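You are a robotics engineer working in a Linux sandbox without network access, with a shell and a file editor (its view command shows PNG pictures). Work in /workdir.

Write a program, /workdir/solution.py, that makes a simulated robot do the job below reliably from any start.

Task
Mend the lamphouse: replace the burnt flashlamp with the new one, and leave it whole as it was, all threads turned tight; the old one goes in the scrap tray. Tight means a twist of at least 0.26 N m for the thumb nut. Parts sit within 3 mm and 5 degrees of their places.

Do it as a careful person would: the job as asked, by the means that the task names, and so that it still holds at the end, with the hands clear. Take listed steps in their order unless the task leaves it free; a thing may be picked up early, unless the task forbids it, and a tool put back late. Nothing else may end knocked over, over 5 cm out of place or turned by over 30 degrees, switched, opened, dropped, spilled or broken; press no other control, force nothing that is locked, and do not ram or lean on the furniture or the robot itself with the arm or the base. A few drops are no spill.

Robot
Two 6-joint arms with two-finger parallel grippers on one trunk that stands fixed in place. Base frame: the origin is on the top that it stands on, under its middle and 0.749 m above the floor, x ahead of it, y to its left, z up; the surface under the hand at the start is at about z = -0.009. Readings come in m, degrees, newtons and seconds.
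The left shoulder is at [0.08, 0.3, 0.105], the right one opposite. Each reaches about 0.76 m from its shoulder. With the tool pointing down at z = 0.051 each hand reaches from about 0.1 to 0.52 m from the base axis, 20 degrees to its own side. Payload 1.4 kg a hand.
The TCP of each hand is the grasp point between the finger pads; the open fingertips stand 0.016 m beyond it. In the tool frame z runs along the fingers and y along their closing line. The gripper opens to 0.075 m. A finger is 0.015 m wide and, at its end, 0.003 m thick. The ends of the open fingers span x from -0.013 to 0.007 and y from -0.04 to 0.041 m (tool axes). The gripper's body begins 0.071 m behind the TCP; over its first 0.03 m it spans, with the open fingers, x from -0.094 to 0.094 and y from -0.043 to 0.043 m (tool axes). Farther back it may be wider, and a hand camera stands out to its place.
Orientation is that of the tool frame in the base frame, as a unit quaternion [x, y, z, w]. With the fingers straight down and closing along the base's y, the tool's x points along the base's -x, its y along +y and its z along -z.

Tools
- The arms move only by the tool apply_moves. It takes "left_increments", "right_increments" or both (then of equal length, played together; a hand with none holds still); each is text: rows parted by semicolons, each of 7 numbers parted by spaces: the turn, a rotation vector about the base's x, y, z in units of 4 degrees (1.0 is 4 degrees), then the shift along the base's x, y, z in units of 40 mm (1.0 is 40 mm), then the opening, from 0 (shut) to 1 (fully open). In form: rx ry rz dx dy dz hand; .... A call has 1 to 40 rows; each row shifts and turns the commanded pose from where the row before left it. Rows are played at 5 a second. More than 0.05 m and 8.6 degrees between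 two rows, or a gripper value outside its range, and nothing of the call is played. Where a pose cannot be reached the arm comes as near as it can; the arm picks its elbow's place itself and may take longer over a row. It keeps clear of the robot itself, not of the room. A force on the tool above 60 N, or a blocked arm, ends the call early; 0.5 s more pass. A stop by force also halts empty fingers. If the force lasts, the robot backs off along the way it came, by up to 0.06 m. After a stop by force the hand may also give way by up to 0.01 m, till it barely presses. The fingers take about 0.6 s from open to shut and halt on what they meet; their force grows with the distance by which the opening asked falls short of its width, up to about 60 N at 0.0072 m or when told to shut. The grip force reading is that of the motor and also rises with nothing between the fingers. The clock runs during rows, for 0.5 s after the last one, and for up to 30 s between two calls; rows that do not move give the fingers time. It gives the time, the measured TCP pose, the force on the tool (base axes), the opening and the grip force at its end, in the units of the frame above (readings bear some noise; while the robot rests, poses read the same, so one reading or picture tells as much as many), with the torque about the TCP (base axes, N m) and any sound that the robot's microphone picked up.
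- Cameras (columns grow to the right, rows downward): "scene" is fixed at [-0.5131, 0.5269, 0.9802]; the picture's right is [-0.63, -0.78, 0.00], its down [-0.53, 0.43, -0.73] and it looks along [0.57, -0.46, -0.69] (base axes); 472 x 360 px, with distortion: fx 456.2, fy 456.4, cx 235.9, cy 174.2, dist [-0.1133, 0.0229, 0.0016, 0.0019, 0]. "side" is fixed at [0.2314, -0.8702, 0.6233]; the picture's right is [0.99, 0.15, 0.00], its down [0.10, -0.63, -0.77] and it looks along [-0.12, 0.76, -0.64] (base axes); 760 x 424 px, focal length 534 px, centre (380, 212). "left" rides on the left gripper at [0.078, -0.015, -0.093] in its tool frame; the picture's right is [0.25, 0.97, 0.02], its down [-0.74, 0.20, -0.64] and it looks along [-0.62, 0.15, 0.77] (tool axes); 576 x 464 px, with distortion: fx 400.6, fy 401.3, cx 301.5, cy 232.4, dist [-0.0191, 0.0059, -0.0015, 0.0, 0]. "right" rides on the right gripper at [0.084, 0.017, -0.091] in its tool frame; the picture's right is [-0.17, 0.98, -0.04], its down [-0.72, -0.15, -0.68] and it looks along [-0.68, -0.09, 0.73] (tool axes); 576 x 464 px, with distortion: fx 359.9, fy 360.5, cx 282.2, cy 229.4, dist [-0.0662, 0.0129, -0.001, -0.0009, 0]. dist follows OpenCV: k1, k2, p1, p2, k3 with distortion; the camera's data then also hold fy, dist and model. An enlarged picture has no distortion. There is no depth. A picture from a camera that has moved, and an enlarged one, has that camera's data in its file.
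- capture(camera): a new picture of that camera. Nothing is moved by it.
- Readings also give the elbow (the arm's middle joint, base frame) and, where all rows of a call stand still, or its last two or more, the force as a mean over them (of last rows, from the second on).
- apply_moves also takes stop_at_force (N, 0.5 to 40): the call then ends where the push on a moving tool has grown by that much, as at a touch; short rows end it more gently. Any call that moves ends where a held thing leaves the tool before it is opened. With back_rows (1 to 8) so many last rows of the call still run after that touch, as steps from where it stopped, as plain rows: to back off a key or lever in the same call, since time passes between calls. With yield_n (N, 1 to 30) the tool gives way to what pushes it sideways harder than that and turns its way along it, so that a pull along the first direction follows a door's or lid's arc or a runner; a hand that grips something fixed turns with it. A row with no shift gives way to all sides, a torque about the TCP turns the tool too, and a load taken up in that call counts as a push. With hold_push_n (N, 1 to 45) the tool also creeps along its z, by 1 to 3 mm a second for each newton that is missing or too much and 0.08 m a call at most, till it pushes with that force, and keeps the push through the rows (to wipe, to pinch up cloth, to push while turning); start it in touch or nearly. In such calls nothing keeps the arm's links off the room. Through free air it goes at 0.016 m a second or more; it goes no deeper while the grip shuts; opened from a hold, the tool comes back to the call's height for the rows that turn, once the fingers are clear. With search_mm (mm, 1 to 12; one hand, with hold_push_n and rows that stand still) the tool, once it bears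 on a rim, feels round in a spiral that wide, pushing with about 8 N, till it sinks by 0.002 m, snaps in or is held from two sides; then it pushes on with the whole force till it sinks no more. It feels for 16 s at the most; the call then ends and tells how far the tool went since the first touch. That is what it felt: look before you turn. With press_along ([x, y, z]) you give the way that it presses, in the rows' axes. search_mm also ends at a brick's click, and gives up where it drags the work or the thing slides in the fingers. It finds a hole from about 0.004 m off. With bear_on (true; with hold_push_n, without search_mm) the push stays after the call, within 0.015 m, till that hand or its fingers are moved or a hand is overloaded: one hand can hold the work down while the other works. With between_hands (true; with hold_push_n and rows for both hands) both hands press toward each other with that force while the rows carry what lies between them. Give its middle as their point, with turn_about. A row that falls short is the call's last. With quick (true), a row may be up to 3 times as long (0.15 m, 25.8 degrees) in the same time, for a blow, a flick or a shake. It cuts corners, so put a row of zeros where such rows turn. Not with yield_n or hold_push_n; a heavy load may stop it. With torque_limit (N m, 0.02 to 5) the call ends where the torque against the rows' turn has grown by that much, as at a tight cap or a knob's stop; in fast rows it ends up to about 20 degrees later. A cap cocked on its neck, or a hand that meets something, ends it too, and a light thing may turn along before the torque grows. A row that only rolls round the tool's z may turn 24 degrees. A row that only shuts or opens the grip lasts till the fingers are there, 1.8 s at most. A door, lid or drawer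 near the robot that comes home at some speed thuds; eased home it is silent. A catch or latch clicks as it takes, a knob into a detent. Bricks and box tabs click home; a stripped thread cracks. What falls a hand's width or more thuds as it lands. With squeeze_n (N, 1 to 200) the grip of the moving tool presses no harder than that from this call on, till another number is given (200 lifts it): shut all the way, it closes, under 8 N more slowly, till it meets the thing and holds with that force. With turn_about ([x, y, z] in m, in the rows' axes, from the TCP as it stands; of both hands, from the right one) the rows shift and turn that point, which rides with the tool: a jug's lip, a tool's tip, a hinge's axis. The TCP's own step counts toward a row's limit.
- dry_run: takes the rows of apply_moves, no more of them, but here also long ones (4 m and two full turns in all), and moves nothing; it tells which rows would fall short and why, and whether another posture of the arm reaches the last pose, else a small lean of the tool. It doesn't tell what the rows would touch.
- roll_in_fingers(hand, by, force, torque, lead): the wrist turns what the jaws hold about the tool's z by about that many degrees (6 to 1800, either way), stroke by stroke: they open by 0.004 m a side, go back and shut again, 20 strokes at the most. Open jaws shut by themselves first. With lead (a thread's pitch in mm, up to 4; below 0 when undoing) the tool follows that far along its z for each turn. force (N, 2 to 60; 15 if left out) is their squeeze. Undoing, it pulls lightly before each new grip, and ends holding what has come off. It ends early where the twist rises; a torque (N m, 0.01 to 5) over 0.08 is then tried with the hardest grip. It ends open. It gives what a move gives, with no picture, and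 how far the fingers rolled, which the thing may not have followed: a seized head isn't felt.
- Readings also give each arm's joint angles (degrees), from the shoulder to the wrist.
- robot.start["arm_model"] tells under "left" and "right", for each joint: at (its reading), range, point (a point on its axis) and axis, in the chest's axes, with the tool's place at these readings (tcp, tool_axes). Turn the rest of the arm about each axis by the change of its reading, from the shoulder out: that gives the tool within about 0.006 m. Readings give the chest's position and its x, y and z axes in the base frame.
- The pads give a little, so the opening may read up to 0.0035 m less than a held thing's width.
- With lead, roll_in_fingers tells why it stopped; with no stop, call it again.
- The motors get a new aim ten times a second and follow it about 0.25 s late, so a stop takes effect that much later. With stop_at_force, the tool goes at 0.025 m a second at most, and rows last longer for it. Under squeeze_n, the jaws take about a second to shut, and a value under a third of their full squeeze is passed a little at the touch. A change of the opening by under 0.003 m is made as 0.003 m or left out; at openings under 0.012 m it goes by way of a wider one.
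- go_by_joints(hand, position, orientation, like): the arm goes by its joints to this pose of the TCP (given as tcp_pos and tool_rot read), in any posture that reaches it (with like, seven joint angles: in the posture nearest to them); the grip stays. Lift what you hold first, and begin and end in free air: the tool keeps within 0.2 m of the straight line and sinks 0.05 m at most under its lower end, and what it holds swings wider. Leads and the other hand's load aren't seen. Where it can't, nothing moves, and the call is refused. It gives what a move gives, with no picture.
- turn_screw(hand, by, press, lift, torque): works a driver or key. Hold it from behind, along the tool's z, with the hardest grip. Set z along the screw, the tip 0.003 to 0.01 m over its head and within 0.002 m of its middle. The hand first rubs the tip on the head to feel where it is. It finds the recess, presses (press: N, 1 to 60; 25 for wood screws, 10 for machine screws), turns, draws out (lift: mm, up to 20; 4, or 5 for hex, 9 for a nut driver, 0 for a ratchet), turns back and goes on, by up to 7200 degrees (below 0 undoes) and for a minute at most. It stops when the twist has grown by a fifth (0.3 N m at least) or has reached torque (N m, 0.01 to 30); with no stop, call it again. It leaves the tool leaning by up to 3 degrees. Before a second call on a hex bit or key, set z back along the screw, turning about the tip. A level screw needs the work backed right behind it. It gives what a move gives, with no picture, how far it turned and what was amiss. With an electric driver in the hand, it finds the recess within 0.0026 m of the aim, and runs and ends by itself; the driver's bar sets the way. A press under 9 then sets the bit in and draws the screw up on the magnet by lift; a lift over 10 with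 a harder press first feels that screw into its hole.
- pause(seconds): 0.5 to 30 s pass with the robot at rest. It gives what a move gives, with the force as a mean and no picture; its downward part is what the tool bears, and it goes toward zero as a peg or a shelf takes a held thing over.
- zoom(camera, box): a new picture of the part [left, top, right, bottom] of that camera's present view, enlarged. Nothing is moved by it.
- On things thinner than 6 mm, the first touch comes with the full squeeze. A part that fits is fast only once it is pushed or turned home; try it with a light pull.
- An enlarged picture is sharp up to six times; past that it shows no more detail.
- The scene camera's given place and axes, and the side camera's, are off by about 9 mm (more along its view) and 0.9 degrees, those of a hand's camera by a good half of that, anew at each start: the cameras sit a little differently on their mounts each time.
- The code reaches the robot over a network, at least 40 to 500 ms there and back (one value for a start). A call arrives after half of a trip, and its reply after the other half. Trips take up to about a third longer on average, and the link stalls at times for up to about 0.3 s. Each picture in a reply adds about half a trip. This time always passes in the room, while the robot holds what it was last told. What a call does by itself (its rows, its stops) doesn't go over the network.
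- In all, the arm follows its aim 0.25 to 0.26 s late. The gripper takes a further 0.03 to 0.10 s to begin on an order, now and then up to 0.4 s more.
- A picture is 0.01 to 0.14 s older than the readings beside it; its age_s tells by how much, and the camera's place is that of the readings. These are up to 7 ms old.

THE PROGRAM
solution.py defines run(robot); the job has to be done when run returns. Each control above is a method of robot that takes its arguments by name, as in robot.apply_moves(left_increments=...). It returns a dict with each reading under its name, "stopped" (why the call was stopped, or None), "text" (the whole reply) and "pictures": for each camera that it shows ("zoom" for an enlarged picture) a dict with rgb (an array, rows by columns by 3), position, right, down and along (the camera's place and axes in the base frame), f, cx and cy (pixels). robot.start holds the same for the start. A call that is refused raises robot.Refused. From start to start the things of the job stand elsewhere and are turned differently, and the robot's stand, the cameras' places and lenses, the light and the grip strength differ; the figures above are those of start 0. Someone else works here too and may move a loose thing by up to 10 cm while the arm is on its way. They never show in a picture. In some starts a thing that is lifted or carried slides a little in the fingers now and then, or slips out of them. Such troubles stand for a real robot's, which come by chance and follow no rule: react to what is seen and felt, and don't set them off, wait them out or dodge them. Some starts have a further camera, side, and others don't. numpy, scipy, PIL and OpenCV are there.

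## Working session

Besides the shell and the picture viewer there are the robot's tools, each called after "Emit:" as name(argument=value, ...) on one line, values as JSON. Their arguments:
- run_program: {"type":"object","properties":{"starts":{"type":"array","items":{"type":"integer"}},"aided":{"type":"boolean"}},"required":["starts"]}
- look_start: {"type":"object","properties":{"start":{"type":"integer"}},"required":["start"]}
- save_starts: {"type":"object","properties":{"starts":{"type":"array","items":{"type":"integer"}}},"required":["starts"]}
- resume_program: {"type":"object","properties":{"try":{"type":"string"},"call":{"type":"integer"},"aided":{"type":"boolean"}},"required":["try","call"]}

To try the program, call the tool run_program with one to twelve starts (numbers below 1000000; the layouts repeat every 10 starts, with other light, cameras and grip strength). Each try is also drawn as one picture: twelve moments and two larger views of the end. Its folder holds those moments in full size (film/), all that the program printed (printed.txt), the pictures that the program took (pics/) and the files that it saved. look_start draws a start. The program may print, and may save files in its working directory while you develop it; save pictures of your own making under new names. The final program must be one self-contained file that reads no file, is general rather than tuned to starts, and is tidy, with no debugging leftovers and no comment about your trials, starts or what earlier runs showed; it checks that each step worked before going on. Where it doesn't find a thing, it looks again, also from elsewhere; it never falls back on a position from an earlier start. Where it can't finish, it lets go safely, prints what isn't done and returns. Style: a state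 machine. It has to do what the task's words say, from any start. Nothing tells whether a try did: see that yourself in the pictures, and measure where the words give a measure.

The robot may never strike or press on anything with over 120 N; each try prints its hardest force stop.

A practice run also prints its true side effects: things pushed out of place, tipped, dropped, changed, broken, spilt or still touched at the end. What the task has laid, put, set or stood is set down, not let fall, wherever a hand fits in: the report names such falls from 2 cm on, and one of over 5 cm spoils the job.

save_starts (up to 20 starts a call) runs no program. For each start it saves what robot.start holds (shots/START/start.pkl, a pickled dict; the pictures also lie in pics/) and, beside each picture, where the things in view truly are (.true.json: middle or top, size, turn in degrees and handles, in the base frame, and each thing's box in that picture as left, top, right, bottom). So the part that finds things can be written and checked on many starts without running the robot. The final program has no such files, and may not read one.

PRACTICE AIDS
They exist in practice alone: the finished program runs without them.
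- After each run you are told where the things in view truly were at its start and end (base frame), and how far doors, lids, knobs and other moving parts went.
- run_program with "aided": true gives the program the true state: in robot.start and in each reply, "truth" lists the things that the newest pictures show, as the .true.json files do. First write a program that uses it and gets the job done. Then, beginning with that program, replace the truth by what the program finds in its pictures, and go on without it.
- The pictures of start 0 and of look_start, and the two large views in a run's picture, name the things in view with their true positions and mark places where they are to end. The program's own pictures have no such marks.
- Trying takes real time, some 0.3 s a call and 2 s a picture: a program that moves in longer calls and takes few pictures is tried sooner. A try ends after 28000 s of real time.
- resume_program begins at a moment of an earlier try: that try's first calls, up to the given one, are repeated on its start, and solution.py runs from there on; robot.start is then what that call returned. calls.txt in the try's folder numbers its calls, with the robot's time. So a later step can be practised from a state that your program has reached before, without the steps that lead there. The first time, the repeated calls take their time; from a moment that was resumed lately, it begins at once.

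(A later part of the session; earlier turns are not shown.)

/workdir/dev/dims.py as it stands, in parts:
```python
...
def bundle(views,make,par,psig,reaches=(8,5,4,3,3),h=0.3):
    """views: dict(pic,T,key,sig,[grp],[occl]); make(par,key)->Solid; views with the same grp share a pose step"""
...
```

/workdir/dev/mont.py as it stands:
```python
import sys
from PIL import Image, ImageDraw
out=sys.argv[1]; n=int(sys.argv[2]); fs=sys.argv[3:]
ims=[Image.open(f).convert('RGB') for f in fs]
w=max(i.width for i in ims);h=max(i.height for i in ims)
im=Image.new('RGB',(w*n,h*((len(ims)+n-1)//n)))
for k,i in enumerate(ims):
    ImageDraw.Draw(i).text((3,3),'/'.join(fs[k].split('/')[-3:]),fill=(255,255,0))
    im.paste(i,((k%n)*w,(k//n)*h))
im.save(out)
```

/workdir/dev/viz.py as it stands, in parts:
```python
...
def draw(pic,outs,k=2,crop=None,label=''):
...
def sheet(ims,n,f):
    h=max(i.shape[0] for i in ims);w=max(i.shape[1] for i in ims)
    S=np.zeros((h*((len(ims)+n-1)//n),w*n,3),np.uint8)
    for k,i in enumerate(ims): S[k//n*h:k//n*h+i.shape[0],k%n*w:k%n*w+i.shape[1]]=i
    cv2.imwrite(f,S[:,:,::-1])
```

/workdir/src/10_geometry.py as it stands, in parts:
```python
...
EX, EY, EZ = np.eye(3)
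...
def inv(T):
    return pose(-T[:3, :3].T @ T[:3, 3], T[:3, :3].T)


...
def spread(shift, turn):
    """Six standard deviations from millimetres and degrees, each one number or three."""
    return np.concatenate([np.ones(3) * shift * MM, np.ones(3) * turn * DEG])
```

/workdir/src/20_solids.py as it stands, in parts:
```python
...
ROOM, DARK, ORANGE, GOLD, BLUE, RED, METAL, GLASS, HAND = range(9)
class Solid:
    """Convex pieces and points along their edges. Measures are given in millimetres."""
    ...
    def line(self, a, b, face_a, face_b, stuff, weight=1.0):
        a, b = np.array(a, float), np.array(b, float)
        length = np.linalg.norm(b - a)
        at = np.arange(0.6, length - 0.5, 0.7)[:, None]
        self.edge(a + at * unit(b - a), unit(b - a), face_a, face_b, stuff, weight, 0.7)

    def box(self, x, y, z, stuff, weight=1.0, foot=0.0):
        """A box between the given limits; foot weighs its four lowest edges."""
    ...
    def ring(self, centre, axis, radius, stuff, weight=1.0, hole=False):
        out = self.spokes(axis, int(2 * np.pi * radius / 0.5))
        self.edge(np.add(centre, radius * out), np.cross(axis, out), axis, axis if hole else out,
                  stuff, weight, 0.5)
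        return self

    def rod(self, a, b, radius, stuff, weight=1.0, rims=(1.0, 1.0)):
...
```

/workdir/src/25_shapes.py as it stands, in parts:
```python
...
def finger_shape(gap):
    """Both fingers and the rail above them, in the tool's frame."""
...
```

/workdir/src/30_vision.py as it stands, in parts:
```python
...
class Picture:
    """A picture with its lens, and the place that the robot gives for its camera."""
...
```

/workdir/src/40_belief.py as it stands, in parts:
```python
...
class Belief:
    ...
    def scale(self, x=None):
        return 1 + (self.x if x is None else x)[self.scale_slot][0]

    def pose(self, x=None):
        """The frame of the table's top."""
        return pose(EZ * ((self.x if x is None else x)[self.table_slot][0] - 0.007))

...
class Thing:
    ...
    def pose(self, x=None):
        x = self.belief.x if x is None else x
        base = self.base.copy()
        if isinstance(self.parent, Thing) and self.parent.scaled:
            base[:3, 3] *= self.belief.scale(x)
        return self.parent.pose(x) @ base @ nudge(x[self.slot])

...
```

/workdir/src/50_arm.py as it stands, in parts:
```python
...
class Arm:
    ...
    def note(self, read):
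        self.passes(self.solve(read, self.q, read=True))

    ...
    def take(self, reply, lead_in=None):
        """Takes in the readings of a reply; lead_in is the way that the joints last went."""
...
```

```bash
cd /workdir && cut -c1-240 runs/010_start5/dbg.txt; ls runs/010_start5/pics | grep png | tr '\n' ' '
```

```text
[154]   fit left 0.91 z=2.2 d=0.9mm/0.2 | body=0.96/73 hood=0.80/32
[156] cmd 26 at 28.83 294.9 lag [ 1.01 -0.66  2.82  0.05  0.07 -0.03] F [ 0.27 -0.47  0.51] M [-0.02  0.01  0.04] gap 15.1 0.1 q [ 66.   3. 111.  63.  90. -28.]
[157] cmd 23 at 26.28 296.3 lag [ 1.49 -1.15  3.25  0.05  0.25  0.05] F [0.06 0.13 0.76] M [ 0.01  0.04 -0.01] gap 15.1 0.1 q [ 66.   3. 112.  62.  90. -28.]
[158] cmd 21 at 24.23 297.6 lag [ 1.03 -0.49  3.27  0.14  0.17 -0.12] F [ 0.36 -0.29  0.28] M [ 0.03 -0.01  0.03] gap 15.1 0.0 q [ 66.   3. 112.  62.  90. -28.]
[159] cmd 19 at 21.72 299.0 lag [ 0.71 -0.42  2.73  0.12  0.19 -0.04] F [ 0.36 -0.3   0.26] M [ 0.01  0.02 -0.01] gap 15.1 0.0 q [ 66.   3. 113.  61.  90. -28.]
[160] cmd 17 at 20.24 300.4 lag [ 0.38 -0.04  3.25  0.03  0.12 -0.04] F [ 0.77 -0.25  3.09] M [0.   0.02 0.  ] gap 15.1 0.1 q [ 66.   3. 113.  61.  90. -28.]
[161] cmd 15 at 20.07 301.8 lag [ 0.59 -0.15  5.13  0.05  0.28 -0.04] F [ 0.38 -0.88  4.37] M [0.06 0.05 0.02] gap 15.1 0.0 q [ 66.   3. 113.  61.  90. -28.]
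[162] cmd 13 at 19.96 303.1 lag [ 0.83  0.04  6.98  0.14  0.19 -0.07] F [ 0.7  -0.83  6.03] M [0.03 0.05 0.02] gap 15.1 0.0 q [ 66.   3. 113.  61.  90. -27.]
[163] cmd 11 at 19.77 304.5 lag [ 1.   -0.18  8.76  0.11  0.21 -0.06] F [ 0.48 -0.78  8.29] M [0.05 0.13 0.02] gap 15.1 0.0 q [ 66.   3. 113.  61.  90. -27.]
[164] cmd 9 at 19.76 305.9 lag [ 1.12 -0.21 10.75  0.11  0.21 -0.06] F [ 0.48 -0.89  9.61] M [ 0.03  0.06 -0.01] gap 15.1 0.0 q [ 66.   3. 113.  61.  90. -27.]
[172]   fit left 0.85 z=1.7 d=0.7mm/0.1 | body=0.94/79 hood=0.70/41
[176]   fit left 0.92 z=1.5 d=0.7mm/0.1 | body=0.97/72 hood=0.80/31
[183]   fit left 0.90 z=1.9 d=0.6mm/0.1 | body=0.89/58 hood=0.92/34
[184] gripped 321.2 lag [-0.69  2.91 -2.29 -0.43 -0.56 -0.12] F [-0.17 -0.19 -0.44] M [ 0.04 -0.02  0.  ] gap 32.0 23.9 q [ 65.   4. 117.  56.  90. -28.]
[185]   fit left 0.92 z=1.1 d=0.1mm/0.0 | body=0.90/50 hood=0.95/33
[186] lift 323.1 lag [-1.05  1.79 -6.03 -0.24 -0.4  -0.33] F [ 0.07  0.49 -2.37] M [-0.03  0.   -0.02] gap 32.0 24.1 q [ 66.   4. 116.  58.  90. -28.]
[187]   fit left 0.94 z=1.4 d=0.5mm/0.1 | body=0.93/51 hood=0.95/33
[188] lift 325.3 lag [-1.75  1.42 -4.43 -0.63 -1.21 -0.13] F [ 0.14  0.26 -2.53] M [-0.02  0.02 -0.01] gap 32.0 24.1 q [ 66.   4. 113.  61.  90. -27.]
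[189]   fit left 0.94 z=1.3 d=0.4mm/0.0 | body=0.93/47 hood=0.95/33
[190] lift 327.2 lag [-1.32  1.24 -6.28 -0.65 -0.91 -0.13] F [ 0.03  0.02 -2.53] M [0.03 0.   0.04] gap 32.0 24.4 q [ 66.   4. 112.  63.  90. -28.]
[191]   fit left 0.92 z=1.2 d=0.3mm/0.1 | body=0.97/39 hood=0.86/33
[192] lift 329.7 lag [-0.69  2.27 -6.9  -0.6  -0.97  0.2 ] F [ 0.23  0.16 -2.92] M [-0.01  0.03 -0.03] gap 32.0 24.3 q [ 66.   3. 108.  67.  90. -27.]
[193]   fit left 0.95 z=1.1 d=0.1mm/0.0 | body=1.00/22 hood=0.92/33
[194] TRUE [('clamp plate', [0.405, 0.406, 0.004], [0.189, 0.042, 0.017], 18.0, 0), ('reflector hood', [0.185, 0.087, 0.085], [0.134, 0.032, 0.026], -90.0, 1), ('lamphouse body', [0.186, 0.088, 0.034], [0.217, 0.085, 0.077], -91.0, 0)]
[197] down 337.8 lag [ 1.82  2.73 27.26 -0.51  0.54  0.42] F [-1.73 -0.37 25.98] M [-0.06 -0.1   0.01] gap 32.0 24.2 q [ 91. -11. 133.  55.  90.  -2.]
[200]   fit left 0.35 z=0.6 d=1.4mm/0.9 | hood=0.35/31
[201] SAVED
[202] TRUE [('burnt flashlamp', [0.187, 0.088, 0.041], [0.113, 0.011, 0.011], -91.0, 11), ('new flashlamp', [0.187, 0.361, 0.015], [0.113, 0.011, 0.011], 99.0, 13), ('lamp cradle', [0.187, 0.361, 0.005], [0.132, 0.045, 0.019], -81.0, 0), ('
[205]   fit left 0.92 z=0.7 d=0.3mm/0.1 | body=0.92/88
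[211]   fit left 0.96 z=0.7 d=0.2mm/0.1 | body=0.96/79
[217]   fit left 0.88 z=1.7 d=0.7mm/0.2 | body=0.88/61
[223]   fit left 0.87 z=0.9 d=0.3mm/0.1 | body=0.87/108
[229]   fit left 0.86 z=0.7 d=0.3mm/0.1 | body=0.86/71
[235]   fit left 0.93 z=1.8 d=0.7mm/0.2 | body=0.93/66
[238] SAVED
[239] [{'name': 'new flashlamp', 'centre': [0.187, 0.361, 0.015], 'size': [0.113, 0.011, 0.011], 'yaw': 99.0, 'tilt': 13, 'foot_top_z': [0.008, 0.021]}, {'name': 'burnt flashlamp', 'centre': [0.187, 0.088, 0.041], 'size': [0.113, 0.011, 0.0
[247]   fit left 0.95 z=1.0 d=0.6mm/0.1 | body=0.95/76
[254]   fit left 0.94 z=0.9 d=0.3mm/0.1 | body=0.94/73
[254] at lamp 389.5 lag [-0.   -1.16  0.18 -0.   -0.3   0.14] F [-0.3 -0.4 -1. ] M [-0.05 -0.05  0.02] gap 31.3 0.2 q [ 66.   5. 116.  57.  90. -28.]
[255] gripped 392.0 lag [-0.22 -0.81  0.59 -0.   -0.59  0.06] F [ 0.26 -0.24 -0.04] M [0.04 0.01 0.  ] gap 8.6 21.7 q [ 66.   5. 116.  57.  90. -28.]
[256]   fit left 0.96 z=1.2 d=0.4mm/0.1 | body=0.96/60
[257] lift 393.7 lag [-1.69  0.97 -4.32 -0.29 -0.7  -0.23] F [ 0.18  0.42 -1.1 ] M [ 0.01  0.   -0.03] gap 8.6 22.2 q [ 66.   5. 116.  58.  90. -28.]
[258]   fit left 0.95 z=0.7 d=0.2mm/0.1 | body=0.95/61
[259] lift 395.5 lag [-1.29  0.93 -3.69 -0.34 -0.86  0.17] F [-0.06  0.02 -0.8 ] M [0.02 0.   0.  ] gap 8.6 21.9 q [ 66.   5. 114.  59.  90. -27.]
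[260]   fit left 0.97 z=0.6 d=0.2mm/0.1 | body=0.97/60
[261] lift 397.2 lag [-0.14  0.49 -3.5  -0.39 -0.58  0.11] F [ 0.13 -0.1  -0.55] M [0. 0. 0.] gap 8.6 21.5 q [ 66.   5. 113.  60.  90. -27.]
[262]   fit left 0.94 z=0.5 d=0.1mm/0.0 | body=0.94/59
[263] lift 398.9 lag [-1.24  1.12 -5.29 -0.55 -1.05  0.07] F [ 0.08 -0.07 -0.61] M [ 0.   -0.01  0.01] gap 8.6 22.2 q [ 66.   5. 113.  62.  90. -27.]
[264]   fit left 0.96 z=0.7 d=0.2mm/0.0 | body=0.96/60
[265] lift 401.0 lag [-1.37  0.57 -5.13 -0.56 -1.05  0.22] F [-0.16 -0.3  -1.1 ] M [0.   0.01 0.03] gap 8.6 21.6 q [ 66.   4. 111.  64.  90. -27.]
[266]   fit left 0.95 z=0.8 d=0.2mm/0.1 | body=0.95/58
[267] lift 403.7 lag [ 0.24  0.7  -4.9  -0.55 -1.01 -0.01] F [-0.06 -0.15 -0.75] M [-0.01 -0.04  0.  ] gap 8.6 21.1 q [ 66.   3. 104.  71.  90. -28.]
[268]   fit left 0.94 z=0.6 d=0.3mm/0.1 | body=0.94/55
[269] TRUE [('burnt flashlamp', [0.186, 0.087, 0.097], [0.113, 0.011, 0.011], -91.0, 13), ('lamphouse body', [0.186, 0.088, 0.034], [0.217, 0.085, 0.077], -91.0, 0)]
[269] SAVED
[280] down 422.3 lag [ 2.48  0.18  3.67 -0.37  0.22  0.28] F [-0.26  0.07 -0.19] M [0.01 0.04 0.03] gap 8.3 21.4 q [ 78.   1. 129.  47.  90. -15.]
[285]   fit left 0.90 z=1.0 d=0.4mm/0.1 | body=0.90/86
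[291]   fit left 0.97 z=0.6 d=0.3mm/0.0 | body=0.97/78
[297]   fit left 0.88 z=1.0 d=0.2mm/0.1 | body=0.88/59
[303]   fit left 0.89 z=0.6 d=0.3mm/0.1 | body=0.89/107
[309]   fit left 0.92 z=1.4 d=0.6mm/0.1 | body=0.92/68
[312] real s 299
189_left.png 201_side.png 202_zoom.png 203_scene.png 204_zoom.png 205_zoom.png 208_left.png 209_zoom.png 210_zoom.png 212_left.png 219_left.png 221_left.png 224_left.png 226_left.png 228_left.png 230_left.png 231_side.png 238_left.png 240_side.png 243_left.png 244_zoom.png 245_zoom.png 249_left.png 250_zoom.png 251_zoom.png 255_left.png 256_zoom.png 257_zoom.png 262_left.png 263_zoom.png 264_zoom.png 268_left.png 269_zoom.png 270_zoom.png 274_left.png 275_zoom.png 276_zoom.png 278_side.png 287_left.png 294_left.png 296_left.png 298_left.png 300_left.png 302_left.png 304_left.png 307_left.png 309_left.png 310_side.png 312_left.png 314_left.png 316_left.png 327_left.png 328_zoom.png 329_zoom.png 333_left.png 334_zoom.png 335_zoom.png 339_left.png 340_zoom.png 341_zoom.png 345_left.png 346_zoom.png 347_zoom.png 352_left.png 353_zoom.png 354_zoom.png 
```

View /workdir/runs/010_start5/film.png

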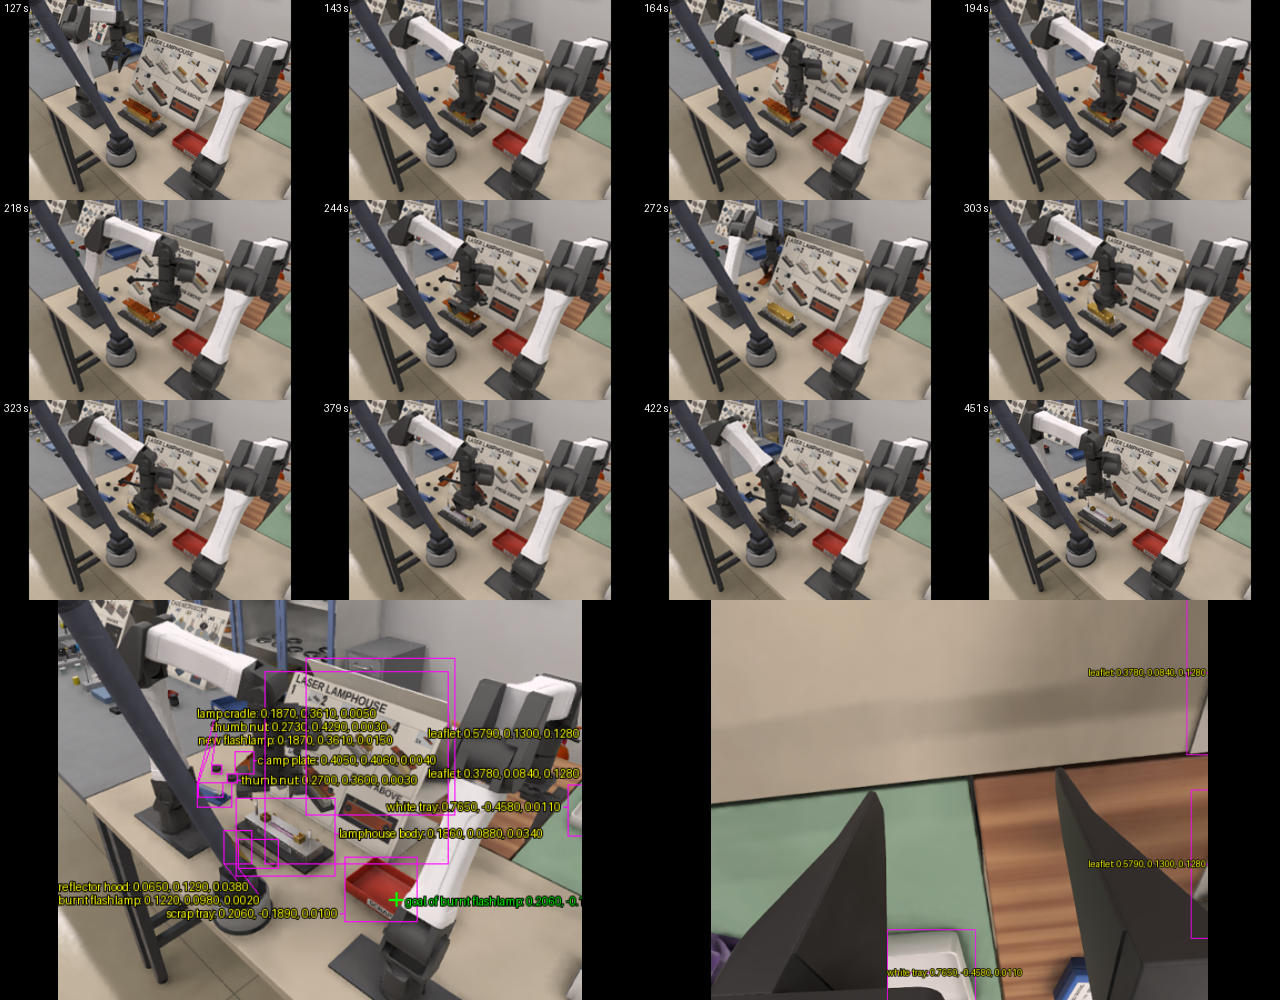

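```bash
cd /workdir/runs/010_start5/pics; python3 /workdir/dev/mont.py /workdir/view/m.png 3 202_zoom.png 205_zoom.png 243_left.png 244_zoom.png 262_left.png 263_zoom.png 296_left.png 309_left.png 314_left.png; python3 -c "
from PIL import Image
im=Image.open('/workdir/view/m.png'); im.thumbnail((1900,1900)); im.save('/workdir/view/m.png')"; python3 /workdir/dev/mont.py /workdir/view/m2.png 3 328_zoom.png 329_zoom.png 345_left.png 346_zoom.png 347_zoom.png 340_zoom.png ../../009_start5/pics/{150_zoom,188_zoom,261_left}.png
```

```text
(no output)
```

View /workdir/view/m.png

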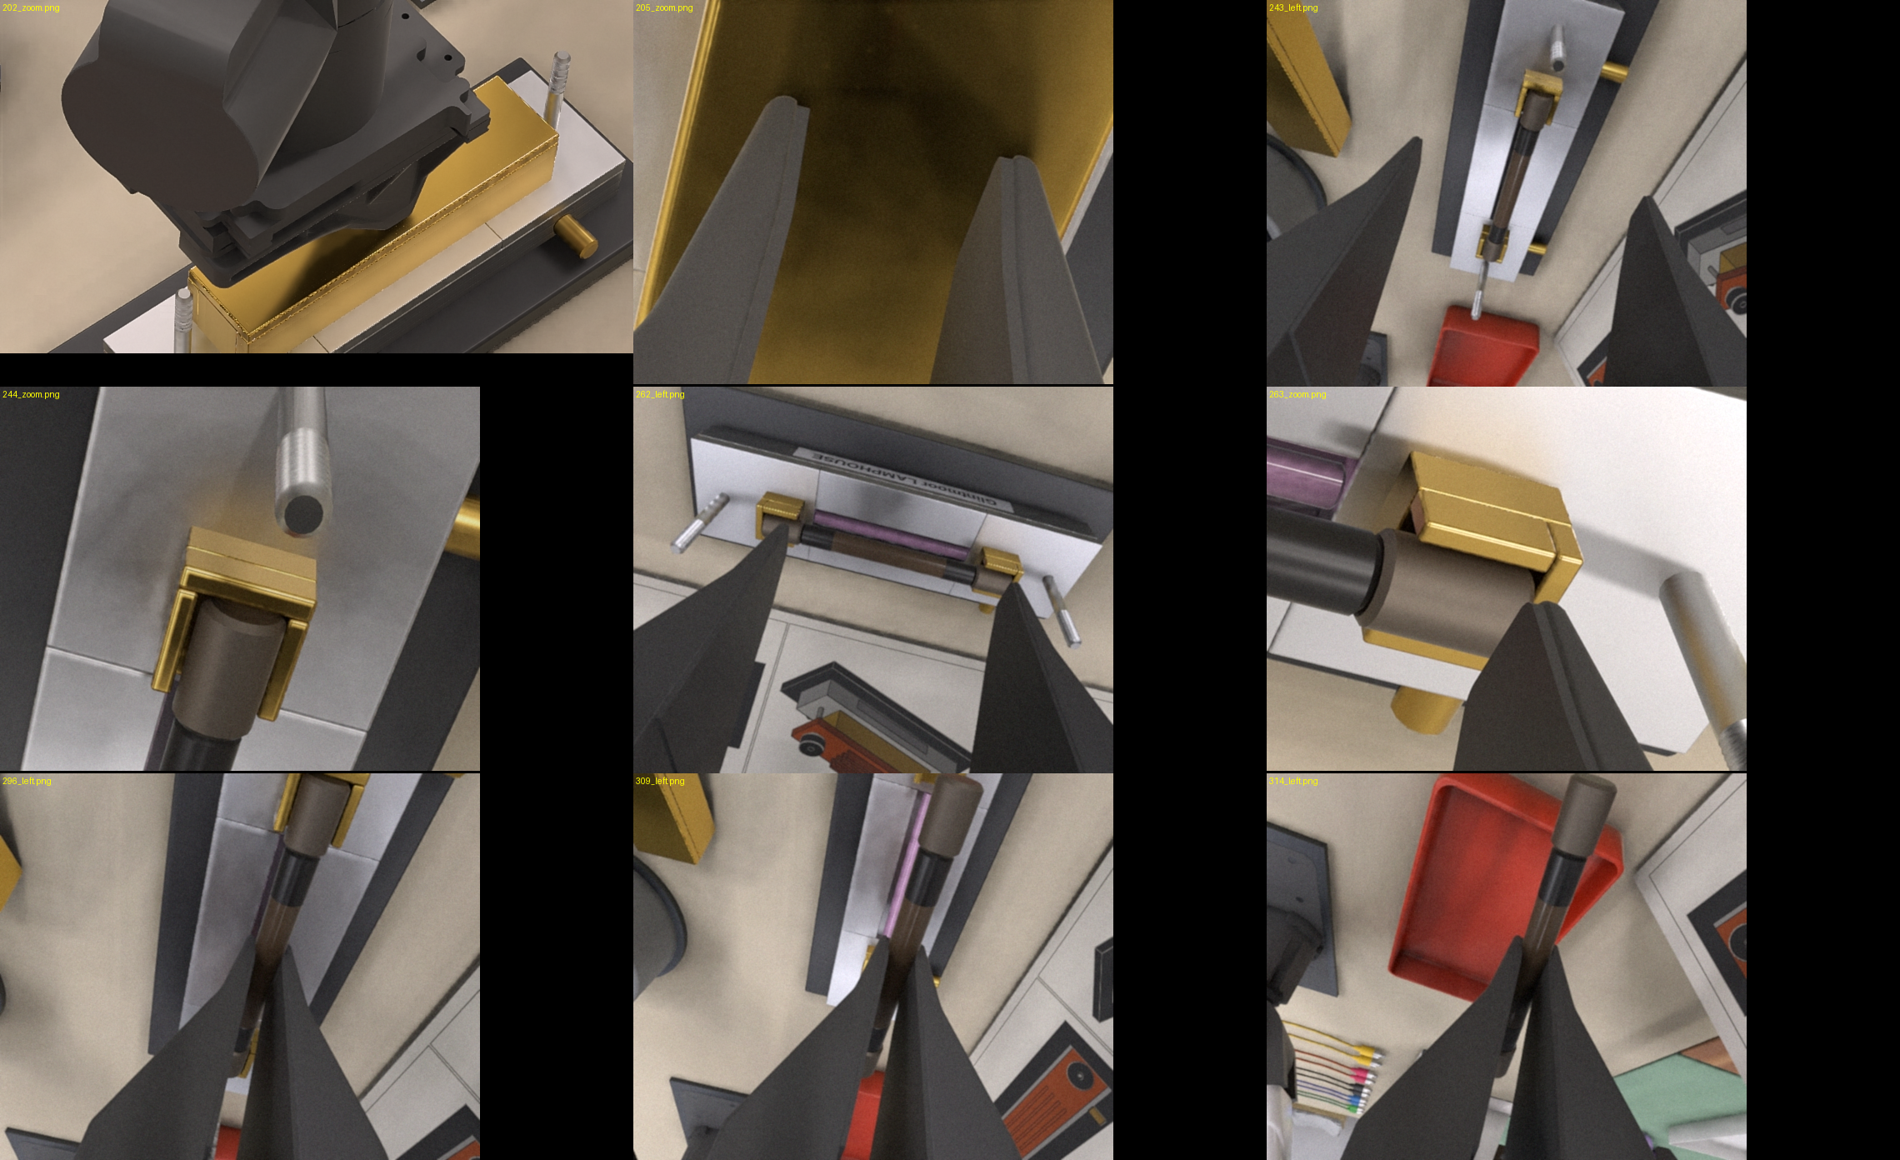

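View /workdir/view/m2.png

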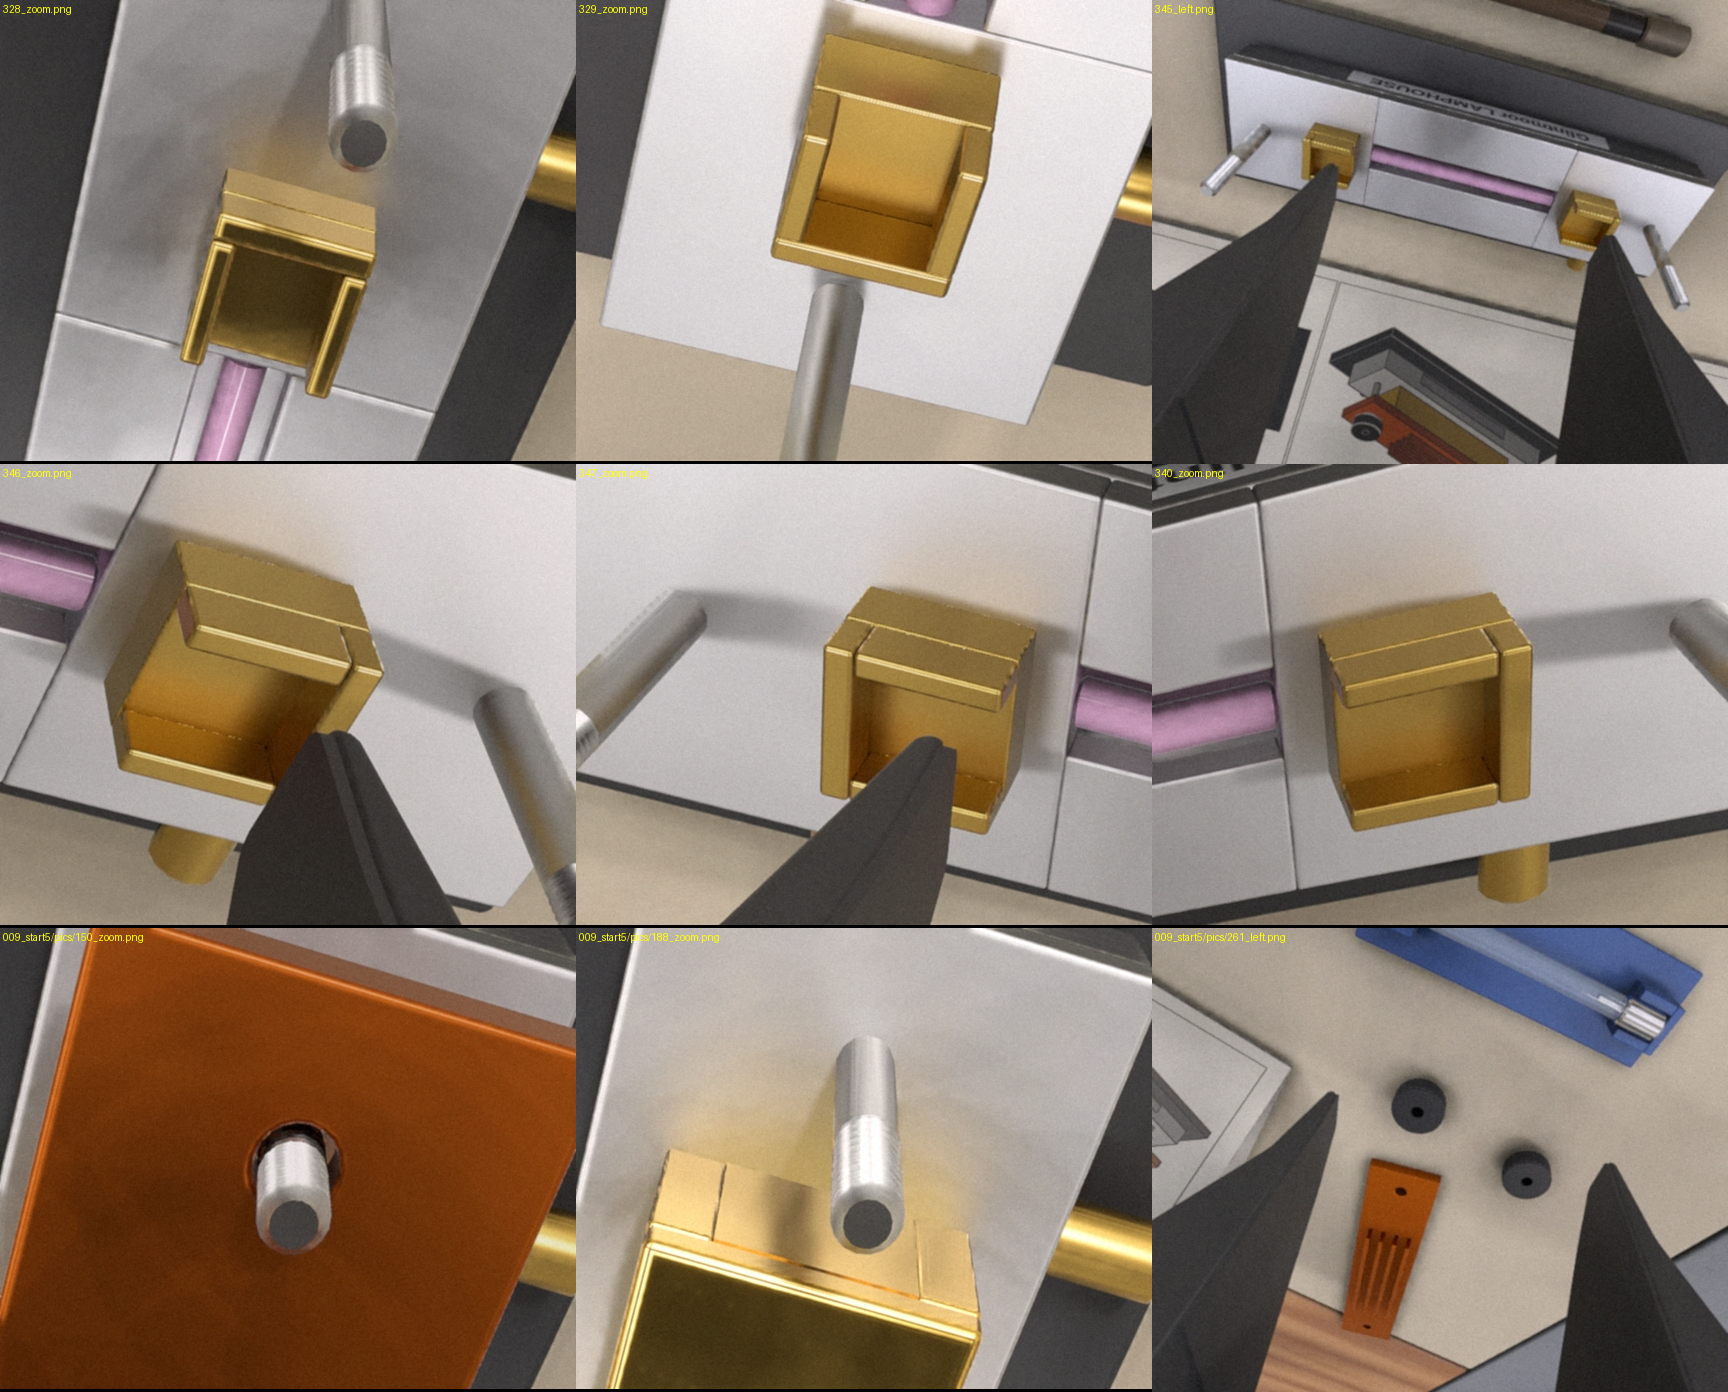

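```bash
cd /workdir && cat >> dev/dims.py <<'EOF'
def load(f):
    class U(pickle.Unpickler):
        def persistent_load(s,k): return None if k=='robot' else globals()[k]
    return U(open(f,'rb')).load()
def armviews(run,a,first):
    L=pickle.load(open(f'/workdir/runs/{run}/log.pkl','rb'))
    for i,(n,k,r) in enumerate(L):
        if 'left_tcp_pos' in r: a.take(r)
        if n in('capture','zoom') and k['camera']==a.side and 'pictures' in r:
            pic=Picture(list(r['pictures'].values())[0]); a.note(pic.given@inv(a.camera.mount))
            yield first+i,n,pic,a.camera.pose(),a.pose(),a.gap,r
EOF
cat > dev/t6.py <<'EOF'
from dims import *
B,a,body,hood,plate,nuts=load('runs/010_start5/state269.pkl'); s=B.scale(); print(s)
views=[];g=0
for i,n,pic,C,H,gap,r in armviews('010_start5',a,151):
    if n=='capture': g=i
    if 204<i<238 or i>284:
        views.append(dict(pic=pic,T=inv(C)@body.pose(),key='lamp' if i<240 else 'empty',sig=spread(.7,.2),grp=g,occl=[(finger_shape(gap),inv(C)@H)],i=i))
def make(p,key):
    b=Solid(s).box((-115,115),(-45,45),(0,p['bz']),DARK,foot=.3).box((-100,100),(-p['ky'],p['ky']),(p['bz'],p['kz']),METAL)
    for e in(-1,1):
        b.rod((e*p['sx'],0,34),(e*p['sx'],0,p['sz']),p['sr'],METAL,rims=(0,0)); b.ring((e*p['sx'],0,p['st']),EZ,p['sr2'],METAL,hole=True)
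        b.box((e*p['x0'],e*p['x2']),(-p['y1'],p['y1']),(p['kz'],p['z0']),GOLD,foot=1)
        b.box((e*p['x1'],e*p['x2']),(-p['y1'],p['y1']),(p['z0'],p['z1']),GOLD)
        for f in(-1,1): b.box((e*p['x0'],e*p['x1']),(f*p['y0'],f*p['y1']),(p['z0'],p['z1']),GOLD)
        b.rod((e*p['nx'],26,p['nz']),(e*p['nx'],p['ny'],p['nz']),p['nr'],GOLD,rims=(0,1))
        b.line((-p['gx'],e*p['gy'],p['kz']),(p['gx'],e*p['gy'],p['kz']),EZ,-e*EY,METAL)
        b.line((e*p['gx'],-p['gy'],p['kz']),(e*p['gx'],p['gy'],p['kz']),EZ,-e*EX,METAL)
        if key=='lamp': b.rod((p['lx']+e*p['c0'],p['ly'],p['lz']),(p['lx']+e*p['c1'],p['ly'],p['lz']),p['cr'],METAL)
    if key=='lamp': b.rod((p['lx']-p['c0'],p['ly'],p['lz']),(p['lx']+p['c0'],p['ly'],p['lz']),p['tr'],METAL,rims=(0,0))
    return b
par=dict(bz=11.5,ky=26,kz=33.8,sx=85,sz=80,st=81,sr=3,sr2=1.8,x0=48,x1=61,x2=64,y0=7,y1=9.5,z0=42,z1=50,nx=70,ny=44,nz=23,nr=4,gx=42,gy=6,lx=0,ly=0.5,lz=48,c0=46,c1=59,cr=6,tr=5)
par=bundle(views,make,par,{'*':1.5,'nx':5,'ny':5},reaches=(30,20,12,8,5,4,3,3))
sheet([draw(v['pic'],[v['o']],1,label=str(v['i'])) for v in views if v['i'] in(205,206,223,224,286,287,303,304,305)],3,'view/m.png')
EOF
time python3 dev/t6.py
```

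```text
0.9460097259450302
rms 0.5942949968180392
bz=11.33~0.21, ky=26.02~0.02, kz=34.05~0.21, sx=85.23~0.04, sz=80.00~1.50, st=81.32~0.27, sr=2.99~0.02, sr2=1.99~0.04, x0=45.28~0.02, x1=60.87~0.03, x2=64.04~0.03, y0=6.54~0.02, y1=9.29~0.01, z0=42.44~0.21, z1=49.06~0.21, nx=70.20~0.05, ny=41.41~0.08, nz=20.23~0.23, nr=4.31~0.03, gx=40.12~0.03, gy=6.10~0.03, lx=-0.46~0.03, ly=0.42~0.02, lz=48.09~0.21, c0=44.45~0.06, c1=59.55~0.04, cr=6.02~0.02, tr=5.03~0.02
real	0m29.065s
user	0m29.575s
sys	0m0.710s
```

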